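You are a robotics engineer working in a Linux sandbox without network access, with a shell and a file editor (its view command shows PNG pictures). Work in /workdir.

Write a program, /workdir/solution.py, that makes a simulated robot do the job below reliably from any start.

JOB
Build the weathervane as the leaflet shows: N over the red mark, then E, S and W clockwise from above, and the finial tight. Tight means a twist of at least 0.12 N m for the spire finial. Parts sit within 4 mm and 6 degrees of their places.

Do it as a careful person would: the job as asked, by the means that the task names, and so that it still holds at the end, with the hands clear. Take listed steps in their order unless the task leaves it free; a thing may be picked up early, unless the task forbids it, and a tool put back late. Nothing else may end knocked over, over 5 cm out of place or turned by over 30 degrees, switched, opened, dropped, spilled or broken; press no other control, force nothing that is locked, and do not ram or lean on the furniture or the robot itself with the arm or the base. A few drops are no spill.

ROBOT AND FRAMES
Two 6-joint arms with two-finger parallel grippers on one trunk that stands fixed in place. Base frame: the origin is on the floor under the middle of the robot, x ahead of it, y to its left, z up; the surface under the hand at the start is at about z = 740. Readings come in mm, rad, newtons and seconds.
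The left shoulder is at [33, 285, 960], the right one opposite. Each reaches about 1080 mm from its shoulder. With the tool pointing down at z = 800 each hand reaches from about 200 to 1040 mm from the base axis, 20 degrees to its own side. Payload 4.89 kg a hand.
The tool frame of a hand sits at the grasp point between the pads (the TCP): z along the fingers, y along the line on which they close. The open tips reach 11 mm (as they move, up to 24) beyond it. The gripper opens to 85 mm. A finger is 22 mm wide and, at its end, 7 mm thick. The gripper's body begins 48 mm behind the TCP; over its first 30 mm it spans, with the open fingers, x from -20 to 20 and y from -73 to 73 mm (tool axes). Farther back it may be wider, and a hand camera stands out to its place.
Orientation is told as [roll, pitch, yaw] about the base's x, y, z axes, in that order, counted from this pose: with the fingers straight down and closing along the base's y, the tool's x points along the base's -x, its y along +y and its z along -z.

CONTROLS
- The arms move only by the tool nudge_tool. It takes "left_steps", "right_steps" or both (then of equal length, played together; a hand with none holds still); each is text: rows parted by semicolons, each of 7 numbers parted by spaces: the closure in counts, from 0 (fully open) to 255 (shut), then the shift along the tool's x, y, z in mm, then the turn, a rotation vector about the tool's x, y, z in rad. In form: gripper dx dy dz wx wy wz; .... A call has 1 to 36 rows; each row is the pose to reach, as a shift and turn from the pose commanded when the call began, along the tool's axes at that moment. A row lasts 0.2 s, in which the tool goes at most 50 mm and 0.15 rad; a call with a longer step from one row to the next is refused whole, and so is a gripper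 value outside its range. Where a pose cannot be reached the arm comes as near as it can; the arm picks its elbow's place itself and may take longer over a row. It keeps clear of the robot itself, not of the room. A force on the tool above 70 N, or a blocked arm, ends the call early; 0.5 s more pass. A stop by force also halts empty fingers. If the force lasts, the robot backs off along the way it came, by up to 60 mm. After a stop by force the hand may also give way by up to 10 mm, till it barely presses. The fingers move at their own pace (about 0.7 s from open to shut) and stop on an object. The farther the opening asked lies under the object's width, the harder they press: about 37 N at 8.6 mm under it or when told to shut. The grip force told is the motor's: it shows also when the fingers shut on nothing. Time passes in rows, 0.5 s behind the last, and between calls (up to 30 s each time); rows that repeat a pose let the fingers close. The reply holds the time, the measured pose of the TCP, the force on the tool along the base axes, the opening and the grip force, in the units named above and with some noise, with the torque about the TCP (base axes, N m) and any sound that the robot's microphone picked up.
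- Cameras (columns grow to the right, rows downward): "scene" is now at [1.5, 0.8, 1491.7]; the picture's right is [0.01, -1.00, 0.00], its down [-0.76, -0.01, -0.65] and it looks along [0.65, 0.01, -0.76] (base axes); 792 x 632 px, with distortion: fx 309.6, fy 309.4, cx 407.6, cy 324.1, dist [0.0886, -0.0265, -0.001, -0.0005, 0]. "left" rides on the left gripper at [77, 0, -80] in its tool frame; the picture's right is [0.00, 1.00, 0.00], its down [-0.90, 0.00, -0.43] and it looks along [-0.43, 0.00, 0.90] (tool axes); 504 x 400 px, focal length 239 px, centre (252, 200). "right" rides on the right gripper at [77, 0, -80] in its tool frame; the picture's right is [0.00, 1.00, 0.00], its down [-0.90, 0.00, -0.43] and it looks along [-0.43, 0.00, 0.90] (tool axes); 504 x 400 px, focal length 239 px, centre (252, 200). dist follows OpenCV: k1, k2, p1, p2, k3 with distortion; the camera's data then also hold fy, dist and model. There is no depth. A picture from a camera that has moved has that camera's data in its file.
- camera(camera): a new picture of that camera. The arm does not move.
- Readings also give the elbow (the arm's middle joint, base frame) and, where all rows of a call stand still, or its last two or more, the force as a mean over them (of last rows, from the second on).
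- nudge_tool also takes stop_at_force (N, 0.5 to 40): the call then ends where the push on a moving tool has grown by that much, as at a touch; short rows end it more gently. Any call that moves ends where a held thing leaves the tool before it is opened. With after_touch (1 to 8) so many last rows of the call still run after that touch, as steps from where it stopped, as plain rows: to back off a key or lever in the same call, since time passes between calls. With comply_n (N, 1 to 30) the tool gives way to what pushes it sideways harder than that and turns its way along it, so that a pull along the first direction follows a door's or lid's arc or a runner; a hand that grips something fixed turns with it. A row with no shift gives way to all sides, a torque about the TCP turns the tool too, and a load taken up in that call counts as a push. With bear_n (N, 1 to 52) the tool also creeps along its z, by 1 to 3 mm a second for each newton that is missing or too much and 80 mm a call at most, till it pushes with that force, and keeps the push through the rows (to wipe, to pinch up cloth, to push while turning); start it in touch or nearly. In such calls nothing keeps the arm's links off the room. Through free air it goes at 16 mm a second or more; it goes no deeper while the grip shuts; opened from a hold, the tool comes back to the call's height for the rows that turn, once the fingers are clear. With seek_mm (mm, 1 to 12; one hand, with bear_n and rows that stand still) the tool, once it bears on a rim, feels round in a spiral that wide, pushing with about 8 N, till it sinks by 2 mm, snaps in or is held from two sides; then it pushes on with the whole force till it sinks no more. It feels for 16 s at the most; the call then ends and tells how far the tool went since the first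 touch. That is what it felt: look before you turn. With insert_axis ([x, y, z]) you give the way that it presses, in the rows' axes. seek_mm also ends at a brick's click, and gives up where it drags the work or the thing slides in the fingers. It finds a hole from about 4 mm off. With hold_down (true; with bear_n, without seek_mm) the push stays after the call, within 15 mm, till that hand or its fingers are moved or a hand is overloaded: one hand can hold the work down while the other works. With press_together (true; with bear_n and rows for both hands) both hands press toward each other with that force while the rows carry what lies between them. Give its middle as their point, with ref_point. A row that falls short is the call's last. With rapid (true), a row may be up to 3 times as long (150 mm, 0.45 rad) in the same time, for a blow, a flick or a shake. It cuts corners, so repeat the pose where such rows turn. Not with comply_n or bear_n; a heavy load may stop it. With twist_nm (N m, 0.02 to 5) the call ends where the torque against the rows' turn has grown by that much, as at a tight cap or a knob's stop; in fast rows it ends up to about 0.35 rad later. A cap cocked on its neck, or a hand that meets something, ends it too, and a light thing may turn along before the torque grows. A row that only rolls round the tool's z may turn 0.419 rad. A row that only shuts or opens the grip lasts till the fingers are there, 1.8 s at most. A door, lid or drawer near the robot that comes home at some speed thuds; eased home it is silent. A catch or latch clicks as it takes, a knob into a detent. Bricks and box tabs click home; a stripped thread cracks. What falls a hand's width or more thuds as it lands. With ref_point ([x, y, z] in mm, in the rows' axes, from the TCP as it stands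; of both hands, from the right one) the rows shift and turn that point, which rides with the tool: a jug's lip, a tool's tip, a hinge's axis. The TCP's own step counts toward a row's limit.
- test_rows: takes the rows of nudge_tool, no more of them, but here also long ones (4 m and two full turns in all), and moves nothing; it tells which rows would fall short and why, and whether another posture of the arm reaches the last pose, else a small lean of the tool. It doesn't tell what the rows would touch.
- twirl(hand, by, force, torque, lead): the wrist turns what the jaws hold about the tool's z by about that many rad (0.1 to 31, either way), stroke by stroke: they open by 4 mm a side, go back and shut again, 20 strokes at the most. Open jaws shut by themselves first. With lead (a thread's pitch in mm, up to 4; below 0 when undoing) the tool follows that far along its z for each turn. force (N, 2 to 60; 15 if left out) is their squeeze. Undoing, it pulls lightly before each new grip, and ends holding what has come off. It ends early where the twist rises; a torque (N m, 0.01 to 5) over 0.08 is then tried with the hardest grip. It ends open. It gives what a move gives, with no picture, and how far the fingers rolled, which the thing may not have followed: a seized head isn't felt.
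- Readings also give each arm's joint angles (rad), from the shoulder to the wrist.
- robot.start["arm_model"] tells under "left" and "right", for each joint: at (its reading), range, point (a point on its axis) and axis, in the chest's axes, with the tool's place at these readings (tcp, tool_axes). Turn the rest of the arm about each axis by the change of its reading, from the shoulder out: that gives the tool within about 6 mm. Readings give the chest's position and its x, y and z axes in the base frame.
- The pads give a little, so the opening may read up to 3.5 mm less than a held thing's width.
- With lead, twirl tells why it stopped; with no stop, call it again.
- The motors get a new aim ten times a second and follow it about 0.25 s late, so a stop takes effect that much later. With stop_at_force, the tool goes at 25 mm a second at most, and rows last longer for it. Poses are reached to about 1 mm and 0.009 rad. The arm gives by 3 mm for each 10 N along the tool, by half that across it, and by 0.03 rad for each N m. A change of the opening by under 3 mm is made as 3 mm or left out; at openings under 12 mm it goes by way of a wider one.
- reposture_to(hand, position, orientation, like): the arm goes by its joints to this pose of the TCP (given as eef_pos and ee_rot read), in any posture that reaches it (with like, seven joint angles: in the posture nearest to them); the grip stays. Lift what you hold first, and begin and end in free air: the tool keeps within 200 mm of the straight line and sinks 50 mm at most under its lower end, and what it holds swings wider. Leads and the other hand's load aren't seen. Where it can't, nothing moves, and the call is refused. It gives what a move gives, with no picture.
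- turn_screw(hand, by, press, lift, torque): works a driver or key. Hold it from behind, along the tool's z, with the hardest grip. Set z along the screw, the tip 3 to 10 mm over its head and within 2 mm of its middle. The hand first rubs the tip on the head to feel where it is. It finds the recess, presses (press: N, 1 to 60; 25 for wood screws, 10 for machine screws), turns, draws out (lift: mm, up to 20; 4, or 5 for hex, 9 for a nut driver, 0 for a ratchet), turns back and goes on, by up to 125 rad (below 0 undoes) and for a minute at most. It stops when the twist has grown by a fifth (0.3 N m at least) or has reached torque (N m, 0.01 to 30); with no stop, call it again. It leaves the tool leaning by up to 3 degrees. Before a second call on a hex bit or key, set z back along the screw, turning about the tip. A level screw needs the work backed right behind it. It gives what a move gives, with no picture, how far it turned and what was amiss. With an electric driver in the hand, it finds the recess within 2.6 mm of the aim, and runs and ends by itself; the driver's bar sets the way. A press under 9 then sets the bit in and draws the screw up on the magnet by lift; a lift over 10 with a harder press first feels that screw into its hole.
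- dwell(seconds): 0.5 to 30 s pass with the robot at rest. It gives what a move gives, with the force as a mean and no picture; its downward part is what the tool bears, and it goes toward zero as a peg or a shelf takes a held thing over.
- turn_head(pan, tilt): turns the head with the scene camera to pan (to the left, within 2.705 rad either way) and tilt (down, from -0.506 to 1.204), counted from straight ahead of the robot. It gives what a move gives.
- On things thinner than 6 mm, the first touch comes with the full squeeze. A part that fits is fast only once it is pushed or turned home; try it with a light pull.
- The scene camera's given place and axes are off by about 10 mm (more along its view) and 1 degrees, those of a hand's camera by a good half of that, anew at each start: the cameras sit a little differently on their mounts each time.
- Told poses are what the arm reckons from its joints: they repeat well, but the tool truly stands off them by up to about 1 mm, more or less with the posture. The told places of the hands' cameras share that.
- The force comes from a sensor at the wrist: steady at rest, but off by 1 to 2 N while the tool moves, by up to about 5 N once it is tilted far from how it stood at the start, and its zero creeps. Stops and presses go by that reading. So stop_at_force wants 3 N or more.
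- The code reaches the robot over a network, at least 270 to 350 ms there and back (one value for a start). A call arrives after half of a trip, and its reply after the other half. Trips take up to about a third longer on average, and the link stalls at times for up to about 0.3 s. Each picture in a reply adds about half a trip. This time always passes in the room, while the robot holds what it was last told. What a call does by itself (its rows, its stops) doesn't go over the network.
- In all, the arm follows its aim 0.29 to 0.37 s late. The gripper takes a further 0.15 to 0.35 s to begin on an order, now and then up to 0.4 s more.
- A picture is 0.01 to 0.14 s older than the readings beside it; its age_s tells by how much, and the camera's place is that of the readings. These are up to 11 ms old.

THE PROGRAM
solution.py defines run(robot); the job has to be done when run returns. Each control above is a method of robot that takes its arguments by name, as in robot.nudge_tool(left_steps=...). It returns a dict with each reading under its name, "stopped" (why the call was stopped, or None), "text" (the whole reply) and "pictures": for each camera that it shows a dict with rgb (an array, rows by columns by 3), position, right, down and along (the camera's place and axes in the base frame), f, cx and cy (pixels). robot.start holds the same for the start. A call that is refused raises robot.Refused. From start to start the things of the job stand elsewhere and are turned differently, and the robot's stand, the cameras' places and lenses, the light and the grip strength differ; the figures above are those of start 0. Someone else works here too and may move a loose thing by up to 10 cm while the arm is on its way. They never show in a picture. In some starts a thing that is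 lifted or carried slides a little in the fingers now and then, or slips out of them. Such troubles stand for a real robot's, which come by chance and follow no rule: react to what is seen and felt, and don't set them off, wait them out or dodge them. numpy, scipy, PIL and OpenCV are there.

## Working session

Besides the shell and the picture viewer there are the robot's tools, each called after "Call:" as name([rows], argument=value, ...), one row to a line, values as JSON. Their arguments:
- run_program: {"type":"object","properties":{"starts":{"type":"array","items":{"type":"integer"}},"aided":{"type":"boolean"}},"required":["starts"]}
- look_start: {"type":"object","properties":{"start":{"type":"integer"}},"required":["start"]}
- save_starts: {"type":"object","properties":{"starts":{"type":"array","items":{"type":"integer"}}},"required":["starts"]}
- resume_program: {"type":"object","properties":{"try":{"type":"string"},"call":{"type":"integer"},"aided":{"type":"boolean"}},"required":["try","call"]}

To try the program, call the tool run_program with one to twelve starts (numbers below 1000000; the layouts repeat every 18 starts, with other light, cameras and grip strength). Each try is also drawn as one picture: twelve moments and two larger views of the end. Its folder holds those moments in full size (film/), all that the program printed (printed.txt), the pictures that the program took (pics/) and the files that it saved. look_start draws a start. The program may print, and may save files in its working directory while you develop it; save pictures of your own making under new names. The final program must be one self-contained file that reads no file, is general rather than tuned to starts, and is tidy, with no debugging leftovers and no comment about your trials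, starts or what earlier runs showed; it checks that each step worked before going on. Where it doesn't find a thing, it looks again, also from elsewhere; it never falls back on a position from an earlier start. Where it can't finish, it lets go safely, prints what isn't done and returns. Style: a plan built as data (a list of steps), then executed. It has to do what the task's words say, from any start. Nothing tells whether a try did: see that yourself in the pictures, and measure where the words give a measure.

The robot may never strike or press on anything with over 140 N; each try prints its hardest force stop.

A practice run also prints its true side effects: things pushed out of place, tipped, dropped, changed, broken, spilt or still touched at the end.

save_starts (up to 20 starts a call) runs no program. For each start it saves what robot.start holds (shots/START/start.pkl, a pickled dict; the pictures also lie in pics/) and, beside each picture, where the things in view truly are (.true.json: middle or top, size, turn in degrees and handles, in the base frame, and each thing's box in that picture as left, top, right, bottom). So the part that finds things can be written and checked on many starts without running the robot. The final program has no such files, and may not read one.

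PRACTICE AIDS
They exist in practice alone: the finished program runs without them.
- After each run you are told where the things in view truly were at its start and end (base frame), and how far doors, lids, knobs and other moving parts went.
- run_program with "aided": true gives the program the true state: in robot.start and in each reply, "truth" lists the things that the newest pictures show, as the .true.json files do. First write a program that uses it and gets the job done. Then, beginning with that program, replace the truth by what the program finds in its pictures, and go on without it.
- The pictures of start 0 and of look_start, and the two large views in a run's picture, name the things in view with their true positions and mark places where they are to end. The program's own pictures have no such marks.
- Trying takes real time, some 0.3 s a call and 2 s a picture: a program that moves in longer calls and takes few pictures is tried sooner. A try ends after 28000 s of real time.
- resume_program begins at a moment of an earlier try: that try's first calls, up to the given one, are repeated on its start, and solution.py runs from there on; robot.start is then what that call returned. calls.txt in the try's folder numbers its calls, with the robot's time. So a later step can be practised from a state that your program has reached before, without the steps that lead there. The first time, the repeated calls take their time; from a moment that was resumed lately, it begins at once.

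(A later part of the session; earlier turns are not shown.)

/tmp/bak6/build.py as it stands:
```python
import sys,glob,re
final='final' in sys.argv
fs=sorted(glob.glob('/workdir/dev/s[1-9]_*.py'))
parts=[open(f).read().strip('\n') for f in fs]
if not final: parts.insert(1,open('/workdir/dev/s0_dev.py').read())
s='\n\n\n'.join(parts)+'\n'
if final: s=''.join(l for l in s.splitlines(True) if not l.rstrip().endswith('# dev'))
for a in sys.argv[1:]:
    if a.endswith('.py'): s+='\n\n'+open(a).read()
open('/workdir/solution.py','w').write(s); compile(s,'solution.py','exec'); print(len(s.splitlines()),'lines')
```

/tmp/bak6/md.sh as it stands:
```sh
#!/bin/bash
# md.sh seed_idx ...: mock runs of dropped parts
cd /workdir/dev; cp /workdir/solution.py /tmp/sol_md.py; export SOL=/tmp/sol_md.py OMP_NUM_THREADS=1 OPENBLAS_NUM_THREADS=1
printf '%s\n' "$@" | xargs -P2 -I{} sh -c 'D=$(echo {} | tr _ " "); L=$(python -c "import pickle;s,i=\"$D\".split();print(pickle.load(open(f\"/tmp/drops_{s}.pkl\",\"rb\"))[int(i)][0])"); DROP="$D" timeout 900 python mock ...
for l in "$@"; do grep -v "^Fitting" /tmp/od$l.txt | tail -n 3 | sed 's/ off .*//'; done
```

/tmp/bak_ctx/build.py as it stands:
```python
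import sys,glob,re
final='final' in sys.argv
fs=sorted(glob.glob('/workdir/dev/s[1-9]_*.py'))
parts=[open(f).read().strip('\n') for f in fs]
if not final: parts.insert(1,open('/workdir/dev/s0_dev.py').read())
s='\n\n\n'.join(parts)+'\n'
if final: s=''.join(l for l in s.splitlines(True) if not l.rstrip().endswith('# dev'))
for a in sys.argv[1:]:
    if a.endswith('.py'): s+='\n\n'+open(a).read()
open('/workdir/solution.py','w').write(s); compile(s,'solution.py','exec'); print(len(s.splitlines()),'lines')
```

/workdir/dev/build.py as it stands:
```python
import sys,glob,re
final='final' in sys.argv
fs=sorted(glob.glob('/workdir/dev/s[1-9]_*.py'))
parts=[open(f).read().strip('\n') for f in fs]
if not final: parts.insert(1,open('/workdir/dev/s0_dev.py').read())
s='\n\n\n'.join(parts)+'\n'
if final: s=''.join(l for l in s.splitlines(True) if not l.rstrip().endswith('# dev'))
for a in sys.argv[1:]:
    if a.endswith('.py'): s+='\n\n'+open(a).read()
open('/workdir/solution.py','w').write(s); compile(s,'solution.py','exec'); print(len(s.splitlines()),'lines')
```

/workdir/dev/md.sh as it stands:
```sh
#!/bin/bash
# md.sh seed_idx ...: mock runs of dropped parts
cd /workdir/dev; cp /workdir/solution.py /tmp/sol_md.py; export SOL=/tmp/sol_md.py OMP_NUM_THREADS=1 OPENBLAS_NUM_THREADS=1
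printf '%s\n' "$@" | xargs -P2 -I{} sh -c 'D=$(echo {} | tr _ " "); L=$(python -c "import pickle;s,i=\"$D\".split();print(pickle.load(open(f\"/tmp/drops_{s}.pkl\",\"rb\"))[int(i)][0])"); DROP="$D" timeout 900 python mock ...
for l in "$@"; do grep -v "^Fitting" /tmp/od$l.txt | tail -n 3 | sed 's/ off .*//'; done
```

```bash
cd /workdir/dev; cat s4_arm.py s7_look.py
```

```text
# ---------------------------------------------------------------- arms

SIDE = {"left": 1, "right": -1}
FULL_GAP = 85.0
Skeleton = namedtuple("Skeleton", "roll spare balls")


def arm_skeleton(hand, tool, strict=True):
    """The wrist's roll in rad, the reach to spare and balls (x, y, z, radius) that cover the arm.

    None if the pose is out of reach, unless the arm is known to be there.
    """
    side = SIDE[hand]
    base = np.array([60.0, 420.0 * side, 960.0])
    pointing = tool[:3, 2]
    wrist = tool[:3, 3] - 242 * pointing
    radius = np.linalg.norm((wrist - base)[:2])
    swing = np.radians(heading(wrist - base)) + side * np.arcsin(134 / max(radius, 134))
    ahead = np.array([np.cos(swing), np.sin(swing), 0.0])
    across = np.cross(UP, ahead)
    link = unit(np.cross(pointing, across))
    knuckle = wrist - 100 * link
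    out, high = (knuckle - base) @ ahead, knuckle[2] - base[2]
    span = np.hypot(out, high)
    level = np.cross(link, pointing)
    roll = np.arctan2(np.cross(level, tool[:3, 1]) @ pointing, level @ tool[:3, 1])
    if strict and not (radius > 200 and abs(pointing @ across) < 0.95 and 220 < span < 816.9 and abs(roll) < 2.9):
        return None
    rise = np.arctan2(high, out) + np.arccos(min(1, (425 ** 2 + span ** 2 - 392 ** 2) / (850 * span)))
    inward = -side * across
    elbow = base + 425 * (np.cos(rise) * ahead + np.sin(rise) * UP)
    links = ((base + 138 * inward, elbow + 138 * inward, 70, 8),
             (elbow + 150 * inward, elbow, 70, 4),
             (elbow, knuckle - 127 * inward, 52, 10),
             (knuckle - 140 * inward, knuckle, 52, 5),
             (knuckle - 15 * link, wrist, 52, 4),
             (wrist - 15 * pointing, wrist + 95 * pointing, 48, 4))
    return Skeleton(roll, 818 - span, np.vstack([np.c_[np.linspace(a, b, n), np.full(n, r)] for a, b, r, n in links]))


def tip_reach(gap):
    """How far the finger tips stand beyond the TCP at this opening."""
    return 24 - 13 * min(1.0, max(gap, 0.0) / FULL_GAP) ** 2.4


def hand_boxes(gap):
    """Boxes (low corner, high corner) that cover the hand, in the tool frame."""
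    tip, half = tip_reach(gap), gap / 2
    boxes = [((-20, -27, -64), (20, 27, -48)), ((-20, -43, -110), (20, 43, -62)),
             ((-38, -38, -150), (38, 38, -100)), ((-53, -19, -122), (-27, 19, -81)),
             ((62, -13, -114), (92, 13, -81)), ((35, -6, -125), (66, 6, -98))]
    finger = [((-11, half, tip - 38), (11, half + 7.5, tip)),
              ((-8, half, tip - 44), (8, half + 15, tip - 5)),
              ((-16, half + 1, tip - 58), (16, half + 20, tip - 36)),
              ((-16, half + 10, tip - 62), (16, half + 33, tip - 42)),
              ((-20, 8 + half / 3, -95), (20, 60 + half / 3, tip - 56))]
    boxes += finger + [((a[0], -b[1], a[2]), (b[0], -a[1], b[2])) for a, b in finger]
    return np.array(boxes, float)


def box_corners(boxes):
    picks = np.array(list(product((0, 1), repeat=3)))
    return boxes[:, picks, np.arange(3)]


class Obstacles:
    """What an arm has to keep clear of: the things, the table, the walls beyond it and the other arm.

    With a floor above the table, the hand is also to stay over that height.
    """

    def __init__(self, things, floor=-np.inf, table=None, other_arm=None):
        self.points = np.vstack([np.zeros((1, 3))] + [carried(frame, shape.surface) for shape, frame in things])
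        self.tree = cKDTree(self.points)
        self.floor = floor
        self.table = table
        self.other_arm = other_arm

    def beside(self, hand, tool):
        """The same obstacles, with the other arm at this pose."""
        result = copy(self)
        result.other_arm = arm_skeleton(hand, tool, False).balls
        return result

    def to_boxes(self, frame, boxes):
        """The distance from each box to the nearest thing or the table, up to 25 mm."""
        corners = box_corners(boxes)
        least = np.minimum(carried(frame, corners)[:, :, 2].min(1) - min(self.floor, TABLE), 25)
        low, high = corners.min((0, 1)) - 25, corners.max((0, 1)) + 25
        near = self.tree.query_ball_point(carried(frame, (low + high) / 2), np.linalg.norm(high - low) / 2)
        local = carried(inverse(frame), self.points[near])
        local = local[((local > low) & (local < high)).all(1)]
        if len(local):
            outside = np.maximum(np.maximum(boxes[:, :1] - local, local - boxes[:, 1:]), 0)
            least = np.minimum(least, np.sqrt((outside ** 2).sum(2).min(1)))
        return least

    def to_arm(self, skeleton, tool):
        """The arm's distances, less margins, to the things, the walls, the trunk, the other arm and its reach's end."""
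        balls = skeleton.balls
        things = np.minimum(self.tree.query(balls[:, :3], distance_upper_bound=120)[0], balls[:, 2] - TABLE)
        things = (things - balls[:, 3]).min()
        balls = np.vstack([balls, np.c_[carried(tool, [(0, 0, -45), (20, 0, -100)]), (80, 80)]])
        low, high = np.array([-200, self.table[0, 1] - 150]), self.table[1] + 25
        walls = (np.minimum(balls[:, :2] - low, high - balls[:, :2]) - balls[:, 3:]).min()
        trunk = (np.linalg.norm(balls[-15:, :2], axis=1) - balls[-15:, 3]).min() - 170
        apart = np.linalg.norm(balls[:, None, :3] - self.other_arm[:, :3], axis=2)
        apart = (apart - balls[:, 3:] - self.other_arm[:, 3]).min()
        return things - 8, walls, trunk, apart - 15, skeleton.spare

    def clearances(self, hand, tool, gap, load=None, strict=True):
        """The arm's clearances, those of each box of the hand and its load, and their height over a raised floor."""
        skeleton = arm_skeleton(hand, tool, strict)
        if skeleton is None:
            return np.array([-np.inf])
        bodies = [(tool, hand_boxes(gap))] + ([(tool @ load.frame, load.shape.boxes)] if load else [])
        heights = [carried(frame, box_corners(boxes))[:, :, 2].min() - self.floor
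                   for frame, boxes in bodies if self.floor > TABLE]
        return np.concatenate([self.to_arm(skeleton, tool), *(self.to_boxes(*body) for body in bodies), heights])

    def tightness(self, hand, tools, gap):
        """A cost that grows as the hand passes closer to things; infinite where it is too close."""
        least = 25.0
        for tool in tools:
            least = np.minimum(least, self.clearances(hand, tool, gap))
            if least.min() < 1:
                return np.inf
        return np.sum(20 / least - 0.8)

    def way(self, hand, start, goal, gap, load, room):
        """The shortest of some ways between two poses that leaves this much room, as a list of poses; or None."""
        def exits(tool):
            lifts = [(0, 0, height) for height in (880, 950, 1020, 1090, 1160)]
            lifts += [(x, y, 1060) for x, y in ((150, 0), (-150, 0), (0, 150), (0, -150))]
            return [tool @ shift(z=-85)] + [shift(x, y, height - tool[2, 3]) @ tool
                                            for x, y, height in lifts if height > tool[2, 3] + 10]

        sideways = [turn("z", yaw) @ shift(110, 0, 15) @ turn("z", -yaw) @ start for yaw in range(0, 360, 45)]
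        groups = [[start, goal], sideways, exits(start),
                  [pose(tool[:3, :3], (600, 150 * SIDE[hand], 1100)) for tool in (start, goal, tool_pose(UP))],
                  exits(goal)]
        stops = [tool for group in groups for tool in group]
        margins = [self.clearances(hand, tool, gap, load, strict=False) - 1 for tool in (start, goal)]

        def clear(tool):
            """Near its ends a way may be as tight as they are."""
            eased = [margin + room / 150 * np.dot(difference(end, tool), (1, 2)) for end, margin in zip(stops, margins)]
            return (self.clearances(hand, tool, gap, load) > np.minimum(np.minimum(*eased), room)).all()

        @lru_cache(maxsize=None)
        def leg(a, b):
            poses = route(hand, stops[a], stops[b], 15)
            if poses and all(map(clear, poses)):
                poses = route(hand, stops[a], stops[b])
                return poses and poses + poses[-1:]
            return None

        def legs(picks):
            return list(zip(picks, picks[1:]))

        def length(picks):
            """Slipping out sideways counts as the longest way."""
            return (bounds[0] <= picks[1] < bounds[1],
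                    sum(np.linalg.norm((stops[a] - stops[b])[:3, 3]) + 20 for a, b in legs(picks)))

        bounds = np.cumsum([len(group) for group in groups])
        ways = [[0, *filter(None, picks), 1] for picks in product(*([0, *range(*span)] for span in legs(bounds)))]
        for way in sorted(ways, key=length):
            if leg(*way[:2]) and leg(*way[-2:]) and all(leg(*ends) for ends in legs(way)):
                return [tool for ends in legs(way) for tool in leg(*ends)]
        return None


def backed(hand, tool, distance):
    """The tool drawn back along its fingers by so much, or as far as the arm reaches."""
    tools = (tool @ shift(z=-back) for back in np.linspace(distance, 0, 6))
    return next((other for other in tools if arm_skeleton(hand, other)), tool)


def route(hand, start, goal, step=45.0):
    """Poses along a straight line, turning the way round that the wrist allows; None if none does."""
    swing = unscrew(pose(goal[:3, :3] @ start[:3, :3].T))[3:]
    for spin in (0, -np.sign(swing[2]) * 2 * np.pi):
        def at(share):
            rotation = Rotation.from_rotvec(spin * share * UP) * Rotation.from_rotvec(swing * share)
            return pose(rotation.as_matrix() @ start[:3, :3], start[:3, 3] + share * (goal - start)[:3, 3])
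        fastest = max(difference(at(s), at(s + 0.05))[1] for s in np.arange(0, 1, 0.05)) * 20
        count = max(1, int(np.ceil(max(difference(start, goal)[0] / step, fastest / 7.8))))
        poses = [at((i + 1) / count) for i in range(count)]
        skeletons = [arm_skeleton(hand, p) for p in poses]
        if all(skeletons) and np.all(np.abs(np.diff([s.roll for s in skeletons])) < 1):
            return poses
    return None


class Arm:
    """One arm: its readings, its camera, what it holds, and its elementary moves."""

    def __init__(self, robot, hand):
        self.robot = robot
        self.hand = hand
        self.readings = robot.start
        self.aim = self.tool
        self.closure = 0
        self.camera = Camera()
        self.load = None
        self.sure = np.eye(4)
        self.width = 0.0
        self.tare = np.zeros(3)
        self.misses = 0

    @property
    def tool(self):
        rotation = Rotation.from_euler("xyz", self.readings[self.hand + "_ee_rot"]).as_matrix()
        return pose(rotation, self.readings[self.hand + "_eef_pos"]) @ turn("y", 180)

    @property
    def gap(self):
        return self.readings[self.hand + "_finger_gap"]

    @property
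    def force(self):
        return np.array(self.readings[self.hand + "_wrist_force"])

    @property
    def grip(self):
        return Grip(0, inverse(self.load.frame), self.width)

    @property
    def slid(self):
        """Whether the held part seems to have moved between the pads since its place there was last sure."""
        distance, angle = difference(inverse(self.sure) @ PADS, inverse(self.load.frame) @ PADS)
        return distance > 2.5 or angle > 4.5

    def call(self, control, **arguments):
        """Uses one of the robot's controls and returns its reply."""
        try:
            return getattr(self.robot, control)(**arguments)
        except self.robot.Refused as refusal:
            raise Trouble(f"{control} was refused: {refusal}") from refusal

    def play(self, poses, **options):
        """Runs through the poses; returns why the arm was stopped, or None."""
        while poses:
            steps = [unscrew(inverse(self.aim) @ p) for p in poses[:20]]
            rows = "; ".join(" ".join([str(self.closure)] + [f"{v:.5f}" for v in s]) for s in steps)
            self.readings = self.call("nudge_tool", **{self.hand + "_steps": rows}, **options)
            self.aim, poses = poses[len(steps) - 1], poses[len(steps):]
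            off, askew = difference(self.aim, self.tool)
            if self.load and self.gap < max(self.width - 4, self.width / 2):
                note(self.hand, "LOST", self.gap, self.tool[:3, 3], self.readings["stopped"])  # dev
                self.aim, self.load = self.tool, None
                raise Trouble("the part left the fingers")
            if self.readings["stopped"] or off > 8 or askew > 3:
                note(self.hand, "stop", re.sub("; the commanded.*|stopped in | .(left|right) hand.|on the tool changed.*", "", self.readings["stopped"] or ""), unscrew(inverse(self.aim) @ self.tool)[:3], self.force)  # dev
                self.aim = self.tool
                return self.readings["stopped"] or "the arm fell short"
            if not options and not poses:
                self.aim = between(self.aim, self.tool, 0.25)
        return None

    def follow(self, poses):
        """Runs through the poses in free air, and goes back a little the same way if it is stopped."""
        passed = [self.aim, *poses]
        stopped = self.play(poses)
        if stopped:
            reached = np.argmin([np.dot(difference(tool, self.tool), (1, 2)) for tool in passed])
            for tool in passed[:max(reached, 1)][:-4:-1]:
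                self.line(tool, 15)
            raise Trouble(f"the {self.hand} arm was stopped on its way: {stopped}")

    def line(self, goal, step=30.0, **options):
        distance, angle = difference(self.aim, goal)
        count = max(1, int(np.ceil(max(distance / step, angle / 7.8))))
        return self.play([between(self.aim, goal, (i + 1) / count) for i in range(count)] + [goal], **options)

    def rest(self):
        """The force on the tool, as a mean at a standstill."""
        self.readings = self.call("dwell", seconds=0.5)
        return self.force

    def set_gap(self, gap):
        self.closure = int(np.clip(round(255 * (1 - gap / FULL_GAP)), 0, 255))
        self.play([self.aim])

    def twirl(self, angle, **options):
        """Turns what is between the fingers along its thread by so many rad; returns why it stopped, or None."""
        self.readings = self.call("twirl", hand=self.hand, by=angle, lead=PITCH * np.sign(angle), **options)
        note("twirl", angle, self.readings["stopped"], self.readings.get("fingers rolled"), self.tool[:3, 3], self.force, self.gap)  # dev
        self.aim = self.tool
        return self.readings["stopped"]

    def let_go(self):
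        """Opens the fingers and draws them back."""
        self.load = None
        self.set_gap(opening(self.width) - 4)
        self.line(backed(self.hand, self.aim, 50), stop_at_force=15)

    def view(self):
        picture = self.call("camera", camera=self.hand)
        keep(self, picture)  # dev
        return View(picture["pictures"][self.hand], self.camera, self.tool[:3, 3], self.gap)


# ---------------------------------------------------------------- looking round

KINDS = [["globe board"], ["letter board"], ["arrow"], list(LETTERS), ["hub"], ["large globe"], ["small globe"],
         ["finial"], ["ring"]]
OVER_ALL, OVER_PARTS = 1030.0, 830.0


def parking(hand):
    return [tool_pose((450, SIDE[hand] * y, 1180)) for y in range(460, 270, -20)]


class Scout:
    """Moves the arms through free air and keeps the knowledge of the bench up to date."""

    def __init__(self, robot):
        self.arms = [Arm(robot, hand) for hand in SIDE]
        self.bench = Bench()
        self.floor = OVER_ALL
        self.in_doubt = False
        DEV["builder"] = self  # dev

    def other(self, arm):
        return self.arms[arm is self.arms[0]]

    def obstacles(self, arm, other_tool=None, but=()):
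        """What the arm has to keep clear of, with the other hand at this pose or else parked."""
        other = self.other(arm)
        held = [Thing(other.load.shape, other_tool @ other.load.frame)] if other.load and other_tool is not None else []
        other_tool = parking(other.hand)[0] if other_tool is None else other_tool
        things = self.bench.things(but) + held + [Thing(hand_shape(round(other.gap), True), other_tool)]
        return Obstacles(things, self.floor, self.bench.table, arm_skeleton(other.hand, other_tool, False).balls)

    def travel(self, arm, goals, margin=0):
        """Goes to the first of the goals to which there is a clear way; tells whether there was one."""
        obstacles = self.obstacles(arm, self.other(arm).tool)
        for room in (15, 5):
            free = (goal for goal in goals if obstacles.clearances(arm.hand, goal, arm.gap, arm.load).min() > margin)
            for goal in islice(free, 4):
                poses = obstacles.way(arm.hand, arm.aim, goal, arm.gap, arm.load, room)
                if poses:
                    arm.follow(poses)
                    return True
        note("no way", arm.hand, goals[0][:3, 3])  # dev
        return False

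    def park(self, arm):
        if SIDE[arm.hand] * arm.aim[1, 3] < 270 or arm.aim[2, 3] < 1170:
            self.travel(arm, parking(arm.hand), 10)

    def withdraw(self):
        """Takes both hands away from the work, the lower one first."""
        for arm in sorted(self.arms, key=lambda arm: arm.aim[2, 3]):
            with suppress(Trouble):
                self.park(arm)

    def view(self, arm):
        """A new view. What the hand holds is measured in it, and from then on counts as a part of the hand."""
        view = arm.view()
        if arm.load:
            arm.load = measured(Thing(arm.load.shape, arm.sure), [view], self.bench.things()) or arm.load
            note("  held", against([n for n in SHAPES if SHAPES[n] is arm.load.shape][0], view.tool @ arm.load.frame))  # dev
            view.hand.append(Thing(arm.load.shape, view.tool @ arm.load.frame))
        return view

    def show(self, arm):
        """Holds the part up and measures it with both hands' cameras at once."""
        other, side = self.other(arm), SIDE[arm.hand]
        goals = [shift(x, 60 * side, 1000) @ turn("z", yaw - heading(arm.aim[:3, 1])) @ pose(arm.aim[:3, :3])
                 for x in (620, 540) for yaw in (40, 140, 220, 320)]
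        if self.travel(arm, sorted(goals, key=lambda goal: awkwardness(arm.hand, goal)), 15):
            views = [arm.view()]
            views += self.glance(other, carried(arm.tool @ arm.load.frame, arm.load.shape.middle), 190, 90 * side, 45)
            for view in views[1:]:
                view.hand += views[0].hand
            arm.load = measured(arm.load, views, self.bench.things()) or arm.load
            note("  shown", against([n for n in SHAPES if SHAPES[n] is arm.load.shape][0], arm.tool @ arm.load.frame))  # dev
        arm.sure = arm.load.frame
        self.park(other)

    def look(self, arm, *vantage):
        """A glance, with the other arm out of the way."""
        self.park(self.other(arm))
        return self.glance(arm, *vantage)

    def glance(self, arm, target, distance, facing, slant):
        """A list with a view of the target as nearly from there as the arm can take it; else an empty one."""
        options = sorted(product(range(-180, 180, 20), {slant, 0, 15, 25, 45}, (1, 1.3, 1.7, 2.4)),
                         key=lambda o: abs(o[0]) / 20 + abs(o[1] - slant) / 10 + (o[2] - 1) * 5)
        goals = [view_pose(target, distance * far, facing + aside, lean) for aside, lean, far in options]
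        return [self.view(arm)] if self.travel(arm, goals, 15) else []

    def overview(self, stations=((520, 330), (800, 300), (680, 60)), height=1090, facing=0):
        """Views of the whole table from above."""
        views = []
        for arm in sorted(self.arms, key=lambda arm: arm.aim[2, 3]):
            side = SIDE[arm.hand]
            self.park(self.other(arm))
            for x, y in stations:
                goals = [tool_pose((x - back, side * (y - back), height), side * facing, -10) for back in (0, 40, 80)]
                if self.travel(arm, goals, 20):
                    views.append(self.view(arm))
        if not views:
            raise Trouble("neither hand has a way to look over the table")
        return views

    def calibrate(self, arm, views):
        """Learns how the arm's camera sits, from views of the foot on several sides; returns those views."""
        side, foot = SIDE[arm.hand], self.bench.frames["foot"]
        close = []
        for height, *how in ((50, 290, 0, 0), (50, 290, 85 * side, 0), (90, 220, 35 * side, 35),
                             (90, 220, -50 * side, 35), (160, 170, -50 * side, 45), (50, 290, -85 * side, 0)):
            close += self.look(arm, carried(foot, (0, 0, height)), *how)
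        own = close + [view for view in views if view.camera is arm.camera]
        foot, matched = fit(Thing(SHAPES["foot"], foot), own, [], (15, 15, 0.5, 0.01, 0.01, 5),
                            reaches=(16, 12, 8, 6, 4, 3, 2, 2), camera=arm.camera)
        note("calibrate", arm.hand, len(close), matched, unscrew(arm.camera.correction) * [1, 1, 1, 57, 57, 57], against("foot", foot))  # dev
        if matched < 0.7:
            arm.camera.correction = np.eye(4)
            raise Trouble(f"the {arm.hand} camera's pictures of the foot do not agree")
        self.bench.enter("foot", foot)
        return close

    def survey(self):
        """Finds everything on the table, beginning anew from other sides if the pictures do not serve."""
        for facing in (0, 40, -30, 20):
            try:
                return self.map_table(facing)
            except Trouble as trouble:
                print(f"Looking round: {trouble}")
                note("TROUBLE", trouble)  # dev
                self.withdraw()
        raise Trouble("the table could not be made out")

    def map_table(self, facing):
        """Finds the table's edges and the larger things, calibrates the cameras and then seeks the parts."""
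        self.floor, self.bench = OVER_ALL, Bench()
        views = self.overview(facing=facing)
        for arm in self.arms:
            arm.camera.balance([view for view in views if view.camera is arm.camera])
        self.bench.find_edges(views)
        for name in ("foot", "leaflet"):
            if not self.bench.find([name], views, least=0.05):
                raise Trouble(f"the {name} was not found")
        note("table", self.bench.table.ravel())  # dev
        self.floor = OVER_PARTS
        for arm in self.arms[::-1]:
            views += self.calibrate(arm, views)[::3]
        self.bench.find(["leaflet"], views)
        for names in KINDS:
            self.bench.find(names, views)
        self.seek(views)

    def take_stock(self):
        """Looks over the whole table again after something unforeseen."""
        self.floor = OVER_ALL
        views = self.overview()
        self.bench.check(views)
        self.seek(views)
        self.in_doubt = False

    def missing(self, names):
        held = [arm.load.shape for arm in self.arms if arm.load]
        return [name for name in names if name not in self.bench.frames and SHAPES[name] not in held]

    def seek(self, views):
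        """Seeks what is missing: in the given views, then at its board and last place, then all over the table."""
        def nearby():
            boards = [board for board, stock in STOCK.items() if any(self.missing(names) for names, _ in stock)]
            places = [place for name, place in self.bench.last_seen.items() if name in boards or self.missing([name])]
            return [view for x, y, _ in places for facing, slant in ((0, 0), (50, 25), (-50, 25))
                    for view in self.look(self.arms[int(y < 0)], np.array([x, y, TABLE]), 260, facing, slant)]

        def all_over():
            return self.overview(((430, 400), (650, 420), (880, 330), (880, 80), (470, 100)), 990, 30)

        self.floor = OVER_PARTS
        for more in (lambda: views, nearby, all_over):
            fresh = more() if self.missing(SHAPES) else []
            for names in filter(None, map(self.missing, KINDS if fresh else [])):
                self.bench.find(names, fresh, ANYHOW)
        self.floor = TABLE
        if self.missing(SHAPES):
            self.bench.mirages.clear()

    def inspect(self, arm, name):
        """Measures a part from close by on two sides, and on others where it is not seen well; returns the views."""
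        frame, side = self.bench.frames[name], SIDE[arm.hand]
        target = carried(frame, (35, 0, 15) if name in LETTERS else SHAPES[name].middle)
        raised, slant = target[2] > TABLE + 65, 22 if name == "ring" else 45
        if name in (*LETTERS, "arrow"):
            across = wrapped(heading(frame[:3, 0]) + 90, 180)
            sides = [(across, 30), (across - 90 * np.sign(across), 0)]
        else:
            sides = [(-40 * side, slant), (30 * side, slant)] if raised else [(-45 * side, 30), (45 * side, 0)]
        arm.set_gap(FULL_GAP)
        for aside, distance in ((0, 160), (-45 * side, 200)):
            views = [view for facing, slant in sides
                     for view in self.look(arm, target, distance, facing + aside, slant)]
            if self.bench.update(name, views):
                return self.find_bore(arm, name, views) if name in GLOBES and not raised else views
        self.bench.disbelieve(name)
        raise Trouble(f"the {name} is not where it was")

    def find_bore(self, arm, name, views):
        """Looks at a globe from more sides till its bore is seen; returns all views."""
        for facing in (45, 0, -90, 100, -140, None):
            frame = self.bench.frames[name]
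            turned = bore_seen(Thing(SHAPES[name], frame), views)
            if turned is not None:
                self.bench.enter(name, turned)
                self.bench.update(name, views)
                break
            if facing is not None:
                views += self.look(arm, carried(frame, SHAPES[name].middle), 160, facing * SIDE[arm.hand], 40)
        return views
```

```bash
cd /workdir/dev; python build.py; time ./md.sh 1_0 2_21
```

```text
2119 lines
DONE 1 0 W
move W right 53.24 [ 63.5 -16.4 54. ] 36.88 sl | put STOPOVER [420. -40. 746.] 0 90 [0. 0.] | move W right 52.78 [ 46. -24.3 6. ] 6 slant 90 | HANDOVER [462.6 -1.1 842.8] W d[ 0.1 0.1 -0.1] | put direct [0. 0.]
8 calls 62 rows 346 pics 20 60s
DONE 2 21 small globe
move small globe right 59.73 [ 4.4 8.9 22.8] 3 | put STOPOVER [ 420. -440. 752.] 28 64 [0. 0.] | move small globe right 24.16 [-6.6 0. 26.8] 39 | put direct [0. 0.]
6 calls 54 rows 327 pics 19 57s
real	1m1.039s
user	1m55.386s
sys	0m0.809s
```

```bash
cd /workdir/dev; mkdir -p bak8; cp s*.py bak8/; cp ../solution.py /tmp/sol_dev.py; time ./md.sh 2_14 2_49 1_3 1_7 2_5 2_30 2>&1 | grep -E "^(DONE|FAIL|Stopped|[0-9]+ calls|Trace|.*Error)"; ls /tmp/od*.txt | head -50
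```

```text
DONE 2 14 ring
15 calls 82 rows 538 pics 42 115s
DONE 2 49 small globe
6 calls 63 rows 435 pics 23 53s
DONE 1 3 arrow
5 calls 40 rows 221 pics 15 30s
DONE 1 7 ring
7 calls 33 rows 206 pics 13 21s
DONE 2 5 W
9 calls 59 rows 314 pics 20 82s
DONE 2 30 S
16 calls 63 rows 418 pics 24 31s
/tmp/od1_0.txt
/tmp/od1_1.txt
/tmp/od1_11.txt
/tmp/od1_14.txt
/tmp/od1_15.txt
/tmp/od1_25.txt
/tmp/od1_3.txt
/tmp/od1_30.txt
/tmp/od1_37.txt
/tmp/od1_46.txt
/tmp/od1_47.txt
/tmp/od1_49.txt
/tmp/od1_51.txt
/tmp/od1_7.txt
/tmp/od1_8.txt
/tmp/od2_12.txt
/tmp/od2_14.txt
/tmp/od2_16.txt
/tmp/od2_2.txt
/tmp/od2_21.txt
/tmp/od2_22.txt
/tmp/od2_26.txt
/tmp/od2_30.txt
/tmp/od2_32.txt
/tmp/od2_33.txt
/tmp/od2_35.txt
/tmp/od2_36.txt
/tmp/od2_37.txt
/tmp/od2_4.txt
/tmp/od2_43.txt
/tmp/od2_45.txt
/tmp/od2_49.txt
/tmp/od2_5.txt
/tmp/od2_9.txt
real	3m8.058s
user	5m24.865s
sys	0m2.557s
```

```bash
cd /workdir/dev; python build.py final; awk 'length>120' ../solution.py; grep -n "note(\|keep(\|DEV\|# dev\|open(" ../solution.py; python -m pyflakes ../solution.py 2>&1 | head; cp ../solution.py final_v3.py; head -40 ../solution.py
```

```text
2059 lines
413:    def open(self):
python3.13: No module named pyflakes
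"""Builds the weathervane in the leaflet's order.

Every thing on the table has a model made of convex solids. The hand cameras
are calibrated on the foot, the models are fitted to their pictures, and each
part is gripped, measured again in the fingers, lowered on to its seat by feel
and checked there. Lengths are in mm, angles in degrees unless named otherwise,
and poses are 4 x 4 matrices.
"""
from collections import Counter, namedtuple
from contextlib import suppress
from copy import copy
from functools import cached_property, lru_cache, reduce
from itertools import chain, islice, product

import cv2
import numpy as np
from scipy.optimize import linear_sum_assignment
from scipy.spatial import ConvexHull, cKDTree
from scipy.spatial.transform import Rotation

TABLE = 740.0
UP = np.array([0.0, 0.0, 1.0])


class Trouble(Exception):
    """A step went otherwise than it should."""


# ---------------------------------------------------------------- geometry

def pose(rotation=None, position=(0, 0, 0)):
    result = np.eye(4)
    if rotation is not None:
        result[:3, :3] = rotation
    result[:3, 3] = position
    return result


def shift(x=0.0, y=0.0, z=0.0):
    return pose(None, (x, y, z))
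```

Call:
run_program(starts=[145,146,147,148,149,150,151,152,153,154,155,161])

```text
start 145: the program ran to its end; ended at 1020 s after 367 calls; force stops 0; side effects: none; picture: runs/040_start145/film.png
truly, at the start (base frame, mm): weathervane foot middle [557.0, -97.0, 850.0], turned 180.0 degrees; large globe middle [528.0, 195.0, 767.0], turned 35.0 degrees; compass hub middle [664.0, 364.0, 767.0], turned 81.0 degrees; small globe middle [636.0, 79.0, 758.0], turned 71.0 degrees; nylon bearing ring middle [698.0, 253.0, 774.0], turned -97.0 degrees; wind arrow middle [784.0, 252.0, 793.0], turned -97.0 degrees; north arm middle [708.0, -411.0, 789.0], turned -92.0 degrees; east arm middle [564.0, -280.0, 789.0], turned -92.0 degrees; south arm middle [558.0, -405.0, 789.0], turned -92.0 degrees; west arm middle [713.0, -288.0, 789.0], turned -92.0 degrees; spire finial middle [708.0, 43.0, 762.0], turned 33.0 degrees; letter board middle [636.0, -341.0, 758.0], turned -92.0 degrees; globe board middle [687.0, 246.0, 766.0], turned -97.0 degrees; weathervane leaflet middle [896.0, -252.0, 873.0], turned -88.0 degrees
truly, at the end (base frame, mm): weathervane foot middle [558.0, -97.0, 850.0], turned 180.0 degrees; large globe middle [557.0, -96.0, 816.0], turned 24.0 degrees; compass hub middle [557.0, -97.0, 855.0], turned -1.0 degrees; small globe middle [558.0, -97.0, 886.0], turned 51.0 degrees; nylon bearing ring middle [558.0, -97.0, 910.0], turned -167.0 degrees; wind arrow middle [563.0, -97.0, 937.0], turned -180.0 degrees; north arm middle [488.0, -95.0, 876.0], turned 179.0 degrees; east arm middle [559.0, -28.0, 876.0], turned 89.0 degrees; south arm middle [627.0, -98.0, 876.0], turned -1.0 degrees; west arm middle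 [556.0, -167.0, 876.0], turned -91.0 degrees; spire finial middle [558.0, -97.0, 972.0], turned 2.0 degrees
The weathervane is built and its finial is tight.

start 146: the program ran to its end; ended at 1341 s after 502 calls; force stops 0; side effects: none; picture: runs/040_start146/film.png
truly, at the start (base frame, mm): weathervane foot middle [821.0, 35.0, 850.0], turned -152.0 degrees; large globe middle [524.0, 49.0, 766.0], turned -110.0 degrees; compass hub middle [837.0, 228.0, 762.0], turned -95.0 degrees; small globe middle [862.0, 326.0, 758.0], turned -102.0 degrees; nylon bearing ring middle [691.0, 291.0, 774.0], turned -95.0 degrees; wind arrow middle [777.0, 295.0, 793.0], turned -95.0 degrees; north arm middle [692.0, -345.0, 789.0], turned -73.0 degrees; east arm middle [512.0, -267.0, 789.0], turned -73.0 degrees; south arm middle [548.0, -388.0, 789.0], turned -73.0 degrees; west arm middle [656.0, -226.0, 789.0], turned -73.0 degrees; spire finial middle [632.0, -21.0, 762.0], turned 126.0 degrees; globe board middle [680.0, 285.0, 766.0], turned -95.0 degrees; letter board middle [601.0, -302.0, 758.0], turned -73.0 degrees; weathervane leaflet middle [938.0, -379.0, 873.0], turned -91.0 degrees
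truly, at the end (base frame, mm): weathervane foot middle [821.0, 35.0, 850.0], turned -152.0 degrees; large globe middle [822.0, 35.0, 816.0], turned -111.0 degrees; compass hub middle [821.0, 35.0, 855.0], turned -152.0 degrees; small globe middle [822.0, 35.0, 886.0], turned -144.0 degrees; nylon bearing ring middle [821.0, 35.0, 910.0], turned -128.0 degrees; wind arrow middle [826.0, 37.0, 937.0], turned -152.0 degrees; north arm middle [760.0, 2.0, 876.0], turned -152.0 degrees; east arm middle [789.0, 95.0, 876.0], turned 118.0 degrees; south arm middle [882.0, 67.0, 876.0], turned 28.0 degrees; west arm middle [855.0, -27.0, 876.0], turned -62.0 degrees; spire finial middle [821.0, 35.0, 972.0], turned 138.0 degrees
Fitting the E: the part left the fingers
Fitting the small globe: the small globe has moved
The weathervane is built and its finial is tight.

start 147: the program ran to its end; ended at 988 s after 362 calls; force stops 0; side effects: none; picture: runs/040_start147/film.png
truly, at the start (base frame, mm): weathervane foot middle [835.0, 34.0, 850.0], turned -29.0 degrees; large globe middle [623.0, 202.0, 766.0], turned -61.0 degrees; compass hub middle [786.0, 405.0, 771.0], turned -73.0 degrees; small globe middle [976.0, 107.0, 758.0], turned 31.0 degrees; nylon bearing ring middle [896.0, 366.0, 774.0], turned -83.0 degrees; wind arrow middle [979.0, 387.0, 793.0], turned -83.0 degrees; north arm middle [883.0, -293.0, 789.0], turned -92.0 degrees; east arm middle [737.0, -162.0, 789.0], turned -92.0 degrees; south arm middle [733.0, -288.0, 789.0], turned -92.0 degrees; west arm middle [887.0, -170.0, 789.0], turned -92.0 degrees; spire finial middle [731.0, 210.0, 762.0], turned -107.0 degrees; globe board middle [887.0, 358.0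, 766.0], turned -83.0 degrees; letter board middle [810.0, -223.0, 758.0], turned -92.0 degrees
truly, at the end (base frame, mm): weathervane foot middle [835.0, 33.0, 850.0], turned -29.0 degrees; large globe middle [836.0, 33.0, 816.0], turned -75.0 degrees; compass hub middle [835.0, 33.0, 855.0], turned -120.0 degrees; small globe middle [835.0, 33.0, 886.0], turned 118.0 degrees; nylon bearing ring middle [835.0, 33.0, 910.0], turned -93.0 degrees; wind arrow middle [831.0, 36.0, 937.0], turned -29.0 degrees; north arm middle [896.0, -1.0, 876.0], turned -30.0 degrees; east arm middle [801.0, -26.0, 876.0], turned -120.0 degrees; south arm middle [775.0, 68.0, 876.0], turned 150.0 degrees; west arm middle [870.0, 95.0, 876.0], turned 60.0 degrees; spire finial middle [835.0, 33.0, 972.0], turned -108.0 degrees
The weathervane is built and its finial is tight.

start 148: the program ran to its end; ended at 1158 s after 436 calls; force stops 0; side effects: none; picture: runs/040_start148/film.png
truly, at the start (base frame, mm): weathervane foot middle [587.0, 67.0, 850.0], turned -55.0 degrees; large globe middle [641.0, 254.0, 784.0], turned 118.0 degrees; compass hub middle [793.0, 126.0, 753.0], turned -159.0 degrees; small globe middle [864.0, 372.0, 758.0], turned 26.0 degrees; nylon bearing ring middle [720.0, 331.0, 774.0], turned -98.0 degrees; wind arrow middle [806.0, 330.0, 793.0], turned -98.0 degrees; north arm middle [655.0, -371.0, 789.0], turned -120.0 degrees; east arm middle [588.0, -187.0, 789.0], turned -120.0 degrees; south arm middle [525.0, -296.0, 789.0], turned -120.0 degrees; west arm middle [717.0, -264.0, 789.0], turned -120.0 degrees; spire finial middle [447.0, 142.0, 762.0], turned 118.0 degrees; globe board middle [709.0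, 325.0, 766.0], turned -98.0 degrees; letter board middle [623.0, -275.0, 758.0], turned -120.0 degrees
truly, at the end (base frame, mm): weathervane foot middle [587.0, 67.0, 850.0], turned -55.0 degrees; large globe middle [587.0, 67.0, 816.0], turned 90.0 degrees; compass hub middle [587.0, 67.0, 855.0], turned -146.0 degrees; small globe middle [587.0, 67.0, 886.0], turned -35.0 degrees; nylon bearing ring middle [587.0, 67.0, 910.0], turned -134.0 degrees; wind arrow middle [584.0, 71.0, 937.0], turned -55.0 degrees; north arm middle [625.0, 10.0, 876.0], turned -56.0 degrees; east arm middle [530.0, 29.0, 876.0], turned -146.0 degrees; south arm middle [548.0, 125.0, 876.0], turned 124.0 degrees; west arm middle [645.0, 106.0, 876.0], turned 34.0 degrees; spire finial middle [587.0, 67.0, 972.0], turned 163.0 degrees
Fitting the finial: the finial is not where it was
The weathervane is built and its finial is tight.

start 149: the program ran to its end; ended at 1000 s after 363 calls; force stops 0; side effects: none; picture: runs/040_start149/film.png
truly, at the start (base frame, mm): weathervane foot middle [469.0, 27.0, 850.0], turned 13.0 degrees; large globe middle [802.0, 355.0, 766.0], turned 96.0 degrees; compass hub middle [750.0, 62.0, 753.0], turned 136.0 degrees; small globe middle [640.0, 63.0, 758.0], turned -95.0 degrees; nylon bearing ring middle [605.0, 308.0, 774.0], turned -88.0 degrees; wind arrow middle [689.0, 322.0, 793.0], turned -88.0 degrees; north arm middle [636.0, -362.0, 789.0], turned -79.0 degrees; east arm middle [465.0, -267.0, 789.0], turned -79.0 degrees; south arm middle [489.0, -390.0, 789.0], turned -79.0 degrees; west arm middle [613.0, -240.0, 789.0], turned -79.0 degrees; spire finial middle [665.0, -14.0, 762.0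], turned 160.0 degrees; weathervane leaflet middle [900.0, -260.0, 873.0], turned -102.0 degrees; globe board middle [595.0, 300.0, 766.0], turned -88.0 degrees; letter board middle [550.0, -310.0, 758.0], turned -79.0 degrees
truly, at the end (base frame, mm): weathervane foot middle [469.0, 27.0, 850.0], turned 13.0 degrees; large globe middle [469.0, 27.0, 816.0], turned -23.0 degrees; compass hub middle [469.0, 27.0, 855.0], turned 101.0 degrees; small globe middle [469.0, 27.0, 886.0], turned -33.0 degrees; nylon bearing ring middle [470.0, 27.0, 910.0], turned -115.0 degrees; wind arrow middle [464.0, 26.0, 937.0], turned 14.0 degrees; north arm middle [537.0, 41.0, 876.0], turned 11.0 degrees; east arm middle [483.0, -40.0, 876.0], turned -79.0 degrees; south arm middle [401.0, 14.0, 876.0], turned -169.0 degrees; west arm middle [456.0, 96.0, 876.0], turned 101.0 degrees; spire finial middle [469.0, 27.0, 972.0], turned 161.0 degrees
The weathervane is built and its finial is tight.

start 150: the program ran to its end; ended at 1022 s after 371 calls; force stops 0; side effects: none; picture: runs/040_start150/film.png
truly, at the start (base frame, mm): weathervane foot middle [829.0, -1.0, 850.0], turned -110.0 degrees; large globe middle [890.0, 277.0, 767.0], turned -123.0 degrees; compass hub middle [577.0, 34.0, 753.0], turned -128.0 degrees; small globe middle [749.0, 167.0, 776.0], turned -175.0 degrees; nylon bearing ring middle [722.0, 231.0, 774.0], turned -93.0 degrees; wind arrow middle [808.0, 237.0, 793.0], turned -93.0 degrees; north arm middle [735.0, -301.0, 789.0], turned -80.0 degrees; east arm middle [566.0, -203.0, 789.0], turned -80.0 degrees; south arm middle [587.0, -326.0, 789.0], turned -80.0 degrees; west arm middle [714.0, -179.0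, 789.0], turned -80.0 degrees; spire finial middle [487.0, 82.0, 762.0], turned 12.0 degrees; globe board middle [712.0, 224.0, 766.0], turned -93.0 degrees; letter board middle [650.0, -247.0, 758.0], turned -80.0 degrees
truly, at the end (base frame, mm): weathervane foot middle [829.0, -2.0, 850.0], turned -110.0 degrees; large globe middle [830.0, -2.0, 816.0], turned -117.0 degrees; compass hub middle [829.0, -2.0, 855.0], turned -110.0 degrees; small globe middle [830.0, -2.0, 886.0], turned -165.0 degrees; nylon bearing ring middle [829.0, -2.0, 910.0], turned -108.0 degrees; wind arrow middle [831.0, 3.0, 937.0], turned -110.0 degrees; north arm middle [806.0, -67.0, 876.0], turned -110.0 degrees; east arm middle [765.0, 22.0, 876.0], turned 160.0 degrees; south arm middle [853.0, 63.0, 876.0], turned 70.0 degrees; west arm middle [896.0, -26.0, 876.0], turned -20.0 degrees; spire finial middle [829.0, -2.0, 972.0], turned 13.0 degrees
The weathervane is built and its finial is tight.

start 151: the program ran to its end; ended at 1117 s after 410 calls; force stops 0; side effects: none; picture: runs/040_start151/film.png
truly, at the start (base frame, mm): weathervane foot middle [846.0, -99.0, 850.0], turned 173.0 degrees; large globe middle [640.0, -103.0, 766.0], turned 54.0 degrees; compass hub middle [732.0, 88.0, 753.0], turned 129.0 degrees; small globe middle [956.0, 74.0, 758.0], turned 87.0 degrees; nylon bearing ring middle [887.0, 192.0, 774.0], turned -73.0 degrees; wind arrow middle [965.0, 228.0, 793.0], turned -73.0 degrees; north arm middle [764.0, -500.0, 789.0], turned -118.0 degrees; east arm middle [690.0, -318.0, 789.0], turned -118.0 degrees; south arm middle [631.0, -429.0, 789.0], turned -118.0 degrees; west arm middle [821.0, -390.0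, 789.0], turned -118.0 degrees; spire finial middle [638.0, 130.0, 762.0], turned 101.0 degrees; letter board middle [729.0, -405.0, 758.0], turned -118.0 degrees; globe board middle [880.0, 182.0, 766.0], turned -73.0 degrees
truly, at the end (base frame, mm): weathervane foot middle [846.0, -99.0, 850.0], turned 173.0 degrees; large globe middle [846.0, -99.0, 816.0], turned 38.0 degrees; compass hub middle [846.0, -99.0, 855.0], turned 83.0 degrees; small globe middle [846.0, -99.0, 886.0], turned 98.0 degrees; nylon bearing ring middle [846.0, -99.0, 910.0], turned -78.0 degrees; wind arrow middle [851.0, -100.0, 937.0], turned 172.0 degrees; north arm middle [778.0, -90.0, 876.0], turned 173.0 degrees; east arm middle [855.0, -31.0, 876.0], turned 83.0 degrees; west arm middle [837.0, -169.0, 876.0], turned -97.0 degrees; spire finial middle [846.0, -99.0, 972.0], turned 77.0 degrees
The weathervane is built and its finial is tight.

start 152: the program ran to its end; ended at 1086 s after 397 calls; force stops 0; side effects: none; picture: runs/040_start152/film.png
truly, at the start (base frame, mm): weathervane foot middle [689.0, -16.0, 850.0], turned 85.0 degrees; large globe middle [478.0, -58.0, 766.0], turned -111.0 degrees; compass hub middle [670.0, 429.0, 765.0], turned 137.0 degrees; small globe middle [689.0, 183.0, 758.0], turned -51.0 degrees; nylon bearing ring middle [670.0, 317.0, 774.0], turned -97.0 degrees; wind arrow middle [755.0, 317.0, 793.0], turned -97.0 degrees; north arm middle [698.0, -360.0, 789.0], turned -88.0 degrees; east arm middle [545.0, -238.0, 789.0], turned -88.0 degrees; south arm middle [548.0, -364.0, 789.0], turned -88.0 degrees; west arm middle [695.0, -236.0, 789.0], turned -88.0 degrees; spire finial middle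 [537.0, 79.0, 762.0], turned -46.0 degrees; weathervane leaflet middle [894.0, -353.0, 873.0], turned -86.0 degrees; letter board middle [621.0, -294.0, 758.0], turned -88.0 degrees; globe board middle [659.0, 311.0, 766.0], turned -97.0 degrees
truly, at the end (base frame, mm): weathervane foot middle [689.0, -16.0, 850.0], turned 85.0 degrees; large globe middle [689.0, -16.0, 816.0], turned -123.0 degrees; compass hub middle [689.0, -16.0, 855.0], turned 85.0 degrees; small globe middle [689.0, -16.0, 886.0], turned -1.0 degrees; nylon bearing ring middle [689.0, -16.0, 910.0], turned -140.0 degrees; wind arrow middle [689.0, -21.0, 937.0], turned 85.0 degrees; north arm middle [695.0, 53.0, 876.0], turned 85.0 degrees; east arm middle [758.0, -21.0, 876.0], turned -5.0 degrees; south arm middle [684.0, -85.0, 876.0], turned -95.0 degrees; west arm middle [619.0, -10.0, 876.0], turned 175.0 degrees; spire finial middle [689.0, -16.0, 972.0], turned -43.0 degrees
The weathervane is built and its finial is tight.

start 153: the program ran to its end; ended at 1060 s after 387 calls; force stops 0; side effects: none; picture: runs/040_start153/film.png
truly, at the start (base frame, mm): weathervane foot middle [536.0, -70.0, 850.0], turned 172.0 degrees; large globe middle [619.0, 354.0, 784.0], turned 142.0 degrees; compass hub middle [553.0, 164.0, 753.0], turned -97.0 degrees; small globe middle [917.0, 248.0, 758.0], turned 100.0 degrees; nylon bearing ring middle [740.0, 275.0, 774.0], turned -90.0 degrees; wind arrow middle [825.0, 286.0, 793.0], turned -90.0 degrees; north arm middle [832.0, -327.0, 789.0], turned -91.0 degrees; east arm middle [685.0, -197.0, 789.0], turned -91.0 degrees; south arm middle [682.0, -323.0, 789.0], turned -91.0 degrees; west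 arm middle [835.0, -203.0, 789.0], turned -91.0 degrees; spire finial middle [612.0, -444.0, 762.0], turned 87.0 degrees; letter board middle [759.0, -258.0, 758.0], turned -91.0 degrees; globe board middle [730.0, 268.0, 766.0], turned -90.0 degrees; weathervane leaflet middle [1011.0, -281.0, 873.0], turned -93.0 degrees
truly, at the end (base frame, mm): weathervane foot middle [536.0, -70.0, 850.0], turned 172.0 degrees; large globe middle [535.0, -70.0, 816.0], turned 117.0 degrees; compass hub middle [536.0, -70.0, 855.0], turned -99.0 degrees; small globe middle [536.0, -70.0, 886.0], turned 51.0 degrees; nylon bearing ring middle [535.0, -70.0, 910.0], turned -107.0 degrees; wind arrow middle [541.0, -71.0, 937.0], turned 172.0 degrees; north arm middle [467.0, -59.0, 876.0], turned 171.0 degrees; east arm middle [546.0, -2.0, 876.0], turned 81.0 degrees; south arm middle [604.0, -80.0, 876.0], turned -9.0 degrees; west arm middle [525.0, -140.0, 876.0], turned -99.0 degrees; spire finial middle [536.0, -70.0, 972.0], turned 142.0 degrees
The weathervane is built and its finial is tight.

start 154: the program ran to its end; ended at 1105 s after 421 calls; force stops 0; side effects: none; picture: runs/040_start154/film.png
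truly, at the start (base frame, mm): weathervane foot middle [754.0, 2.0, 850.0], turned 97.0 degrees; large globe middle [582.0, 68.0, 766.0], turned 174.0 degrees; compass hub middle [818.0, 185.0, 753.0], turned -106.0 degrees; small globe middle [492.0, -38.0, 758.0], turned -48.0 degrees; nylon bearing ring middle [659.0, 240.0, 774.0], turned -93.0 degrees; wind arrow middle [745.0, 246.0, 793.0], turned -93.0 degrees; north arm middle [609.0, -288.0, 789.0], turned -66.0 degrees; east arm middle [420.0, -235.0, 789.0], turned -66.0 degrees; south arm middle [472.0, -349.0, 789.0], turned -66.0 degrees; west arm middle [558.0, -175.0, 789.0], turned -66.0 degrees; spire finial middle [621.0, -57.0, 762.0], turned -34.0 degrees; weathervane leaflet middle [894.0, -313.0, 873.0], turned -94.0 degrees; letter board middle [513.0, -257.0, 758.0], turned -66.0 degrees; globe board middle [649.0, 233.0, 766.0], turned -93.0 degrees
truly, at the end (base frame, mm): weathervane foot middle [754.0, 2.0, 850.0], turned 97.0 degrees; large globe middle [754.0, 2.0, 816.0], turned 145.0 degrees; compass hub middle [754.0, 2.0, 855.0], turned -173.0 degrees; small globe middle [754.0, 2.0, 886.0], turned -30.0 degrees; nylon bearing ring middle [754.0, 2.0, 910.0], turned -111.0 degrees; wind arrow middle [754.0, -3.0, 937.0], turned 97.0 degrees; north arm middle [746.0, 71.0, 876.0], turned 97.0 degrees; east arm middle [822.0, 10.0, 876.0], turned 7.0 degrees; south arm middle [762.0, -67.0, 876.0], turned -83.0 degrees; west arm middle [684.0, -6.0, 876.0], turned -173.0 degrees; spire finial middle [754.0, 2.0, 972.0], turned -85.0 degrees
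Fitting the E: the E has moved
The weathervane is built and its finial is tight.

start 155: the program ran to its end; ended at 1050 s after 391 calls; force stops 0; side effects: none; picture: runs/040_start155/film.png
truly, at the start (base frame, mm): weathervane foot middle [685.0, -17.0, 850.0], turned -162.0 degrees; large globe middle [749.0, 178.0, 784.0], turned -126.0 degrees; compass hub middle [741.0, 414.0, 762.0], turned -47.0 degrees; small globe middle [840.0, 341.0, 776.0], turned 34.0 degrees; nylon bearing ring middle [829.0, 266.0, 774.0], turned -100.0 degrees; wind arrow middle [915.0, 262.0, 793.0], turned -100.0 degrees; north arm middle [785.0, -375.0, 789.0], turned -91.0 degrees; east arm middle [638.0, -246.0, 789.0], turned -91.0 degrees; south arm middle [636.0, -371.0, 789.0], turned -91.0 degrees; west arm middle [788.0, -251.0, 789.0], turned -91.0 degrees; spire finial middle [915.0, 27.0, 762.0], turned 176.0 degrees; letter board middle [712.0, -306.0, 758.0], turned -91.0 degrees; globe board middle [818.0, 261.0, 766.0], turned -100.0 degrees
truly, at the end (base frame, mm): weathervane foot middle [685.0, -17.0, 850.0], turned -162.0 degrees; large globe middle [686.0, -17.0, 816.0], turned -139.0 degrees; compass hub middle [685.0, -17.0, 855.0], turned -162.0 degrees; small globe middle [686.0, -17.0, 886.0], turned 20.0 degrees; nylon bearing ring middle [685.0, -17.0, 910.0], turned -147.0 degrees; wind arrow middle [690.0, -15.0, 937.0], turned -162.0 degrees; north arm middle [619.0, -38.0, 876.0], turned -162.0 degrees; east arm middle [664.0, 49.0, 876.0], turned 108.0 degrees; south arm middle [751.0, 5.0, 876.0], turned 18.0 degrees; west arm middle [707.0, -84.0, 876.0], turned -72.0 degrees; spire finial middle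 [685.0, -17.0, 972.0], turned -167.0 degrees
The weathervane is built and its finial is tight.

start 161: the program ran to its end; ended at 1084 s after 382 calls; force stops 0; side effects: none; picture: runs/040_start161/film.png
truly, at the start (base frame, mm): weathervane foot middle [846.0, 30.0, 850.0], turned 97.0 degrees; large globe middle [738.0, 336.0, 784.0], turned 118.0 degrees; compass hub middle [476.0, 77.0, 753.0], turned -162.0 degrees; small globe middle [650.0, 367.0, 758.0], turned 47.0 degrees; nylon bearing ring middle [776.0, 282.0, 774.0], turned -73.0 degrees; wind arrow middle [855.0, 316.0, 793.0], turned -73.0 degrees; north arm middle [681.0, -238.0, 789.0], turned -57.0 degrees; east arm middle [487.0, -215.0, 789.0], turned -57.0 degrees; south arm middle [555.0, -320.0, 789.0], turned -57.0 degrees; west arm middle [613.0, -134.0, 789.0], turned -57.0 degrees; spire finial middle [574.0, 37.0, 762.0], turned -92.0 degrees; weathervane leaflet middle [875.0, -368.0, 873.0], turned -87.0 degrees; letter board middle [581.0, -223.0, 758.0], turned -57.0 degrees; globe board middle [769.0, 272.0, 766.0], turned -73.0 degrees
truly, at the end (base frame, mm): weathervane foot middle [846.0, 30.0, 850.0], turned 97.0 degrees; large globe middle [846.0, 30.0, 816.0], turned 111.0 degrees; compass hub middle [846.0, 30.0, 855.0], turned -174.0 degrees; small globe middle [846.0, 30.0, 886.0], turned 89.0 degrees; nylon bearing ring middle [846.0, 30.0, 910.0], turned -72.0 degrees; wind arrow middle [847.0, 24.0, 937.0], turned 97.0 degrees; north arm middle [839.0, 99.0, 876.0], turned 96.0 degrees; east arm middle [914.0, 37.0, 876.0], turned 6.0 degrees; south arm middle [853.0, -39.0, 876.0], turned -84.0 degrees; west arm middle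 [776.0, 22.0, 876.0], turned -174.0 degrees; spire finial middle [846.0, 30.0, 972.0], turned -95.0 degrees
Fitting the hub: the hub has moved
The weathervane is built and its finial is tight.
```

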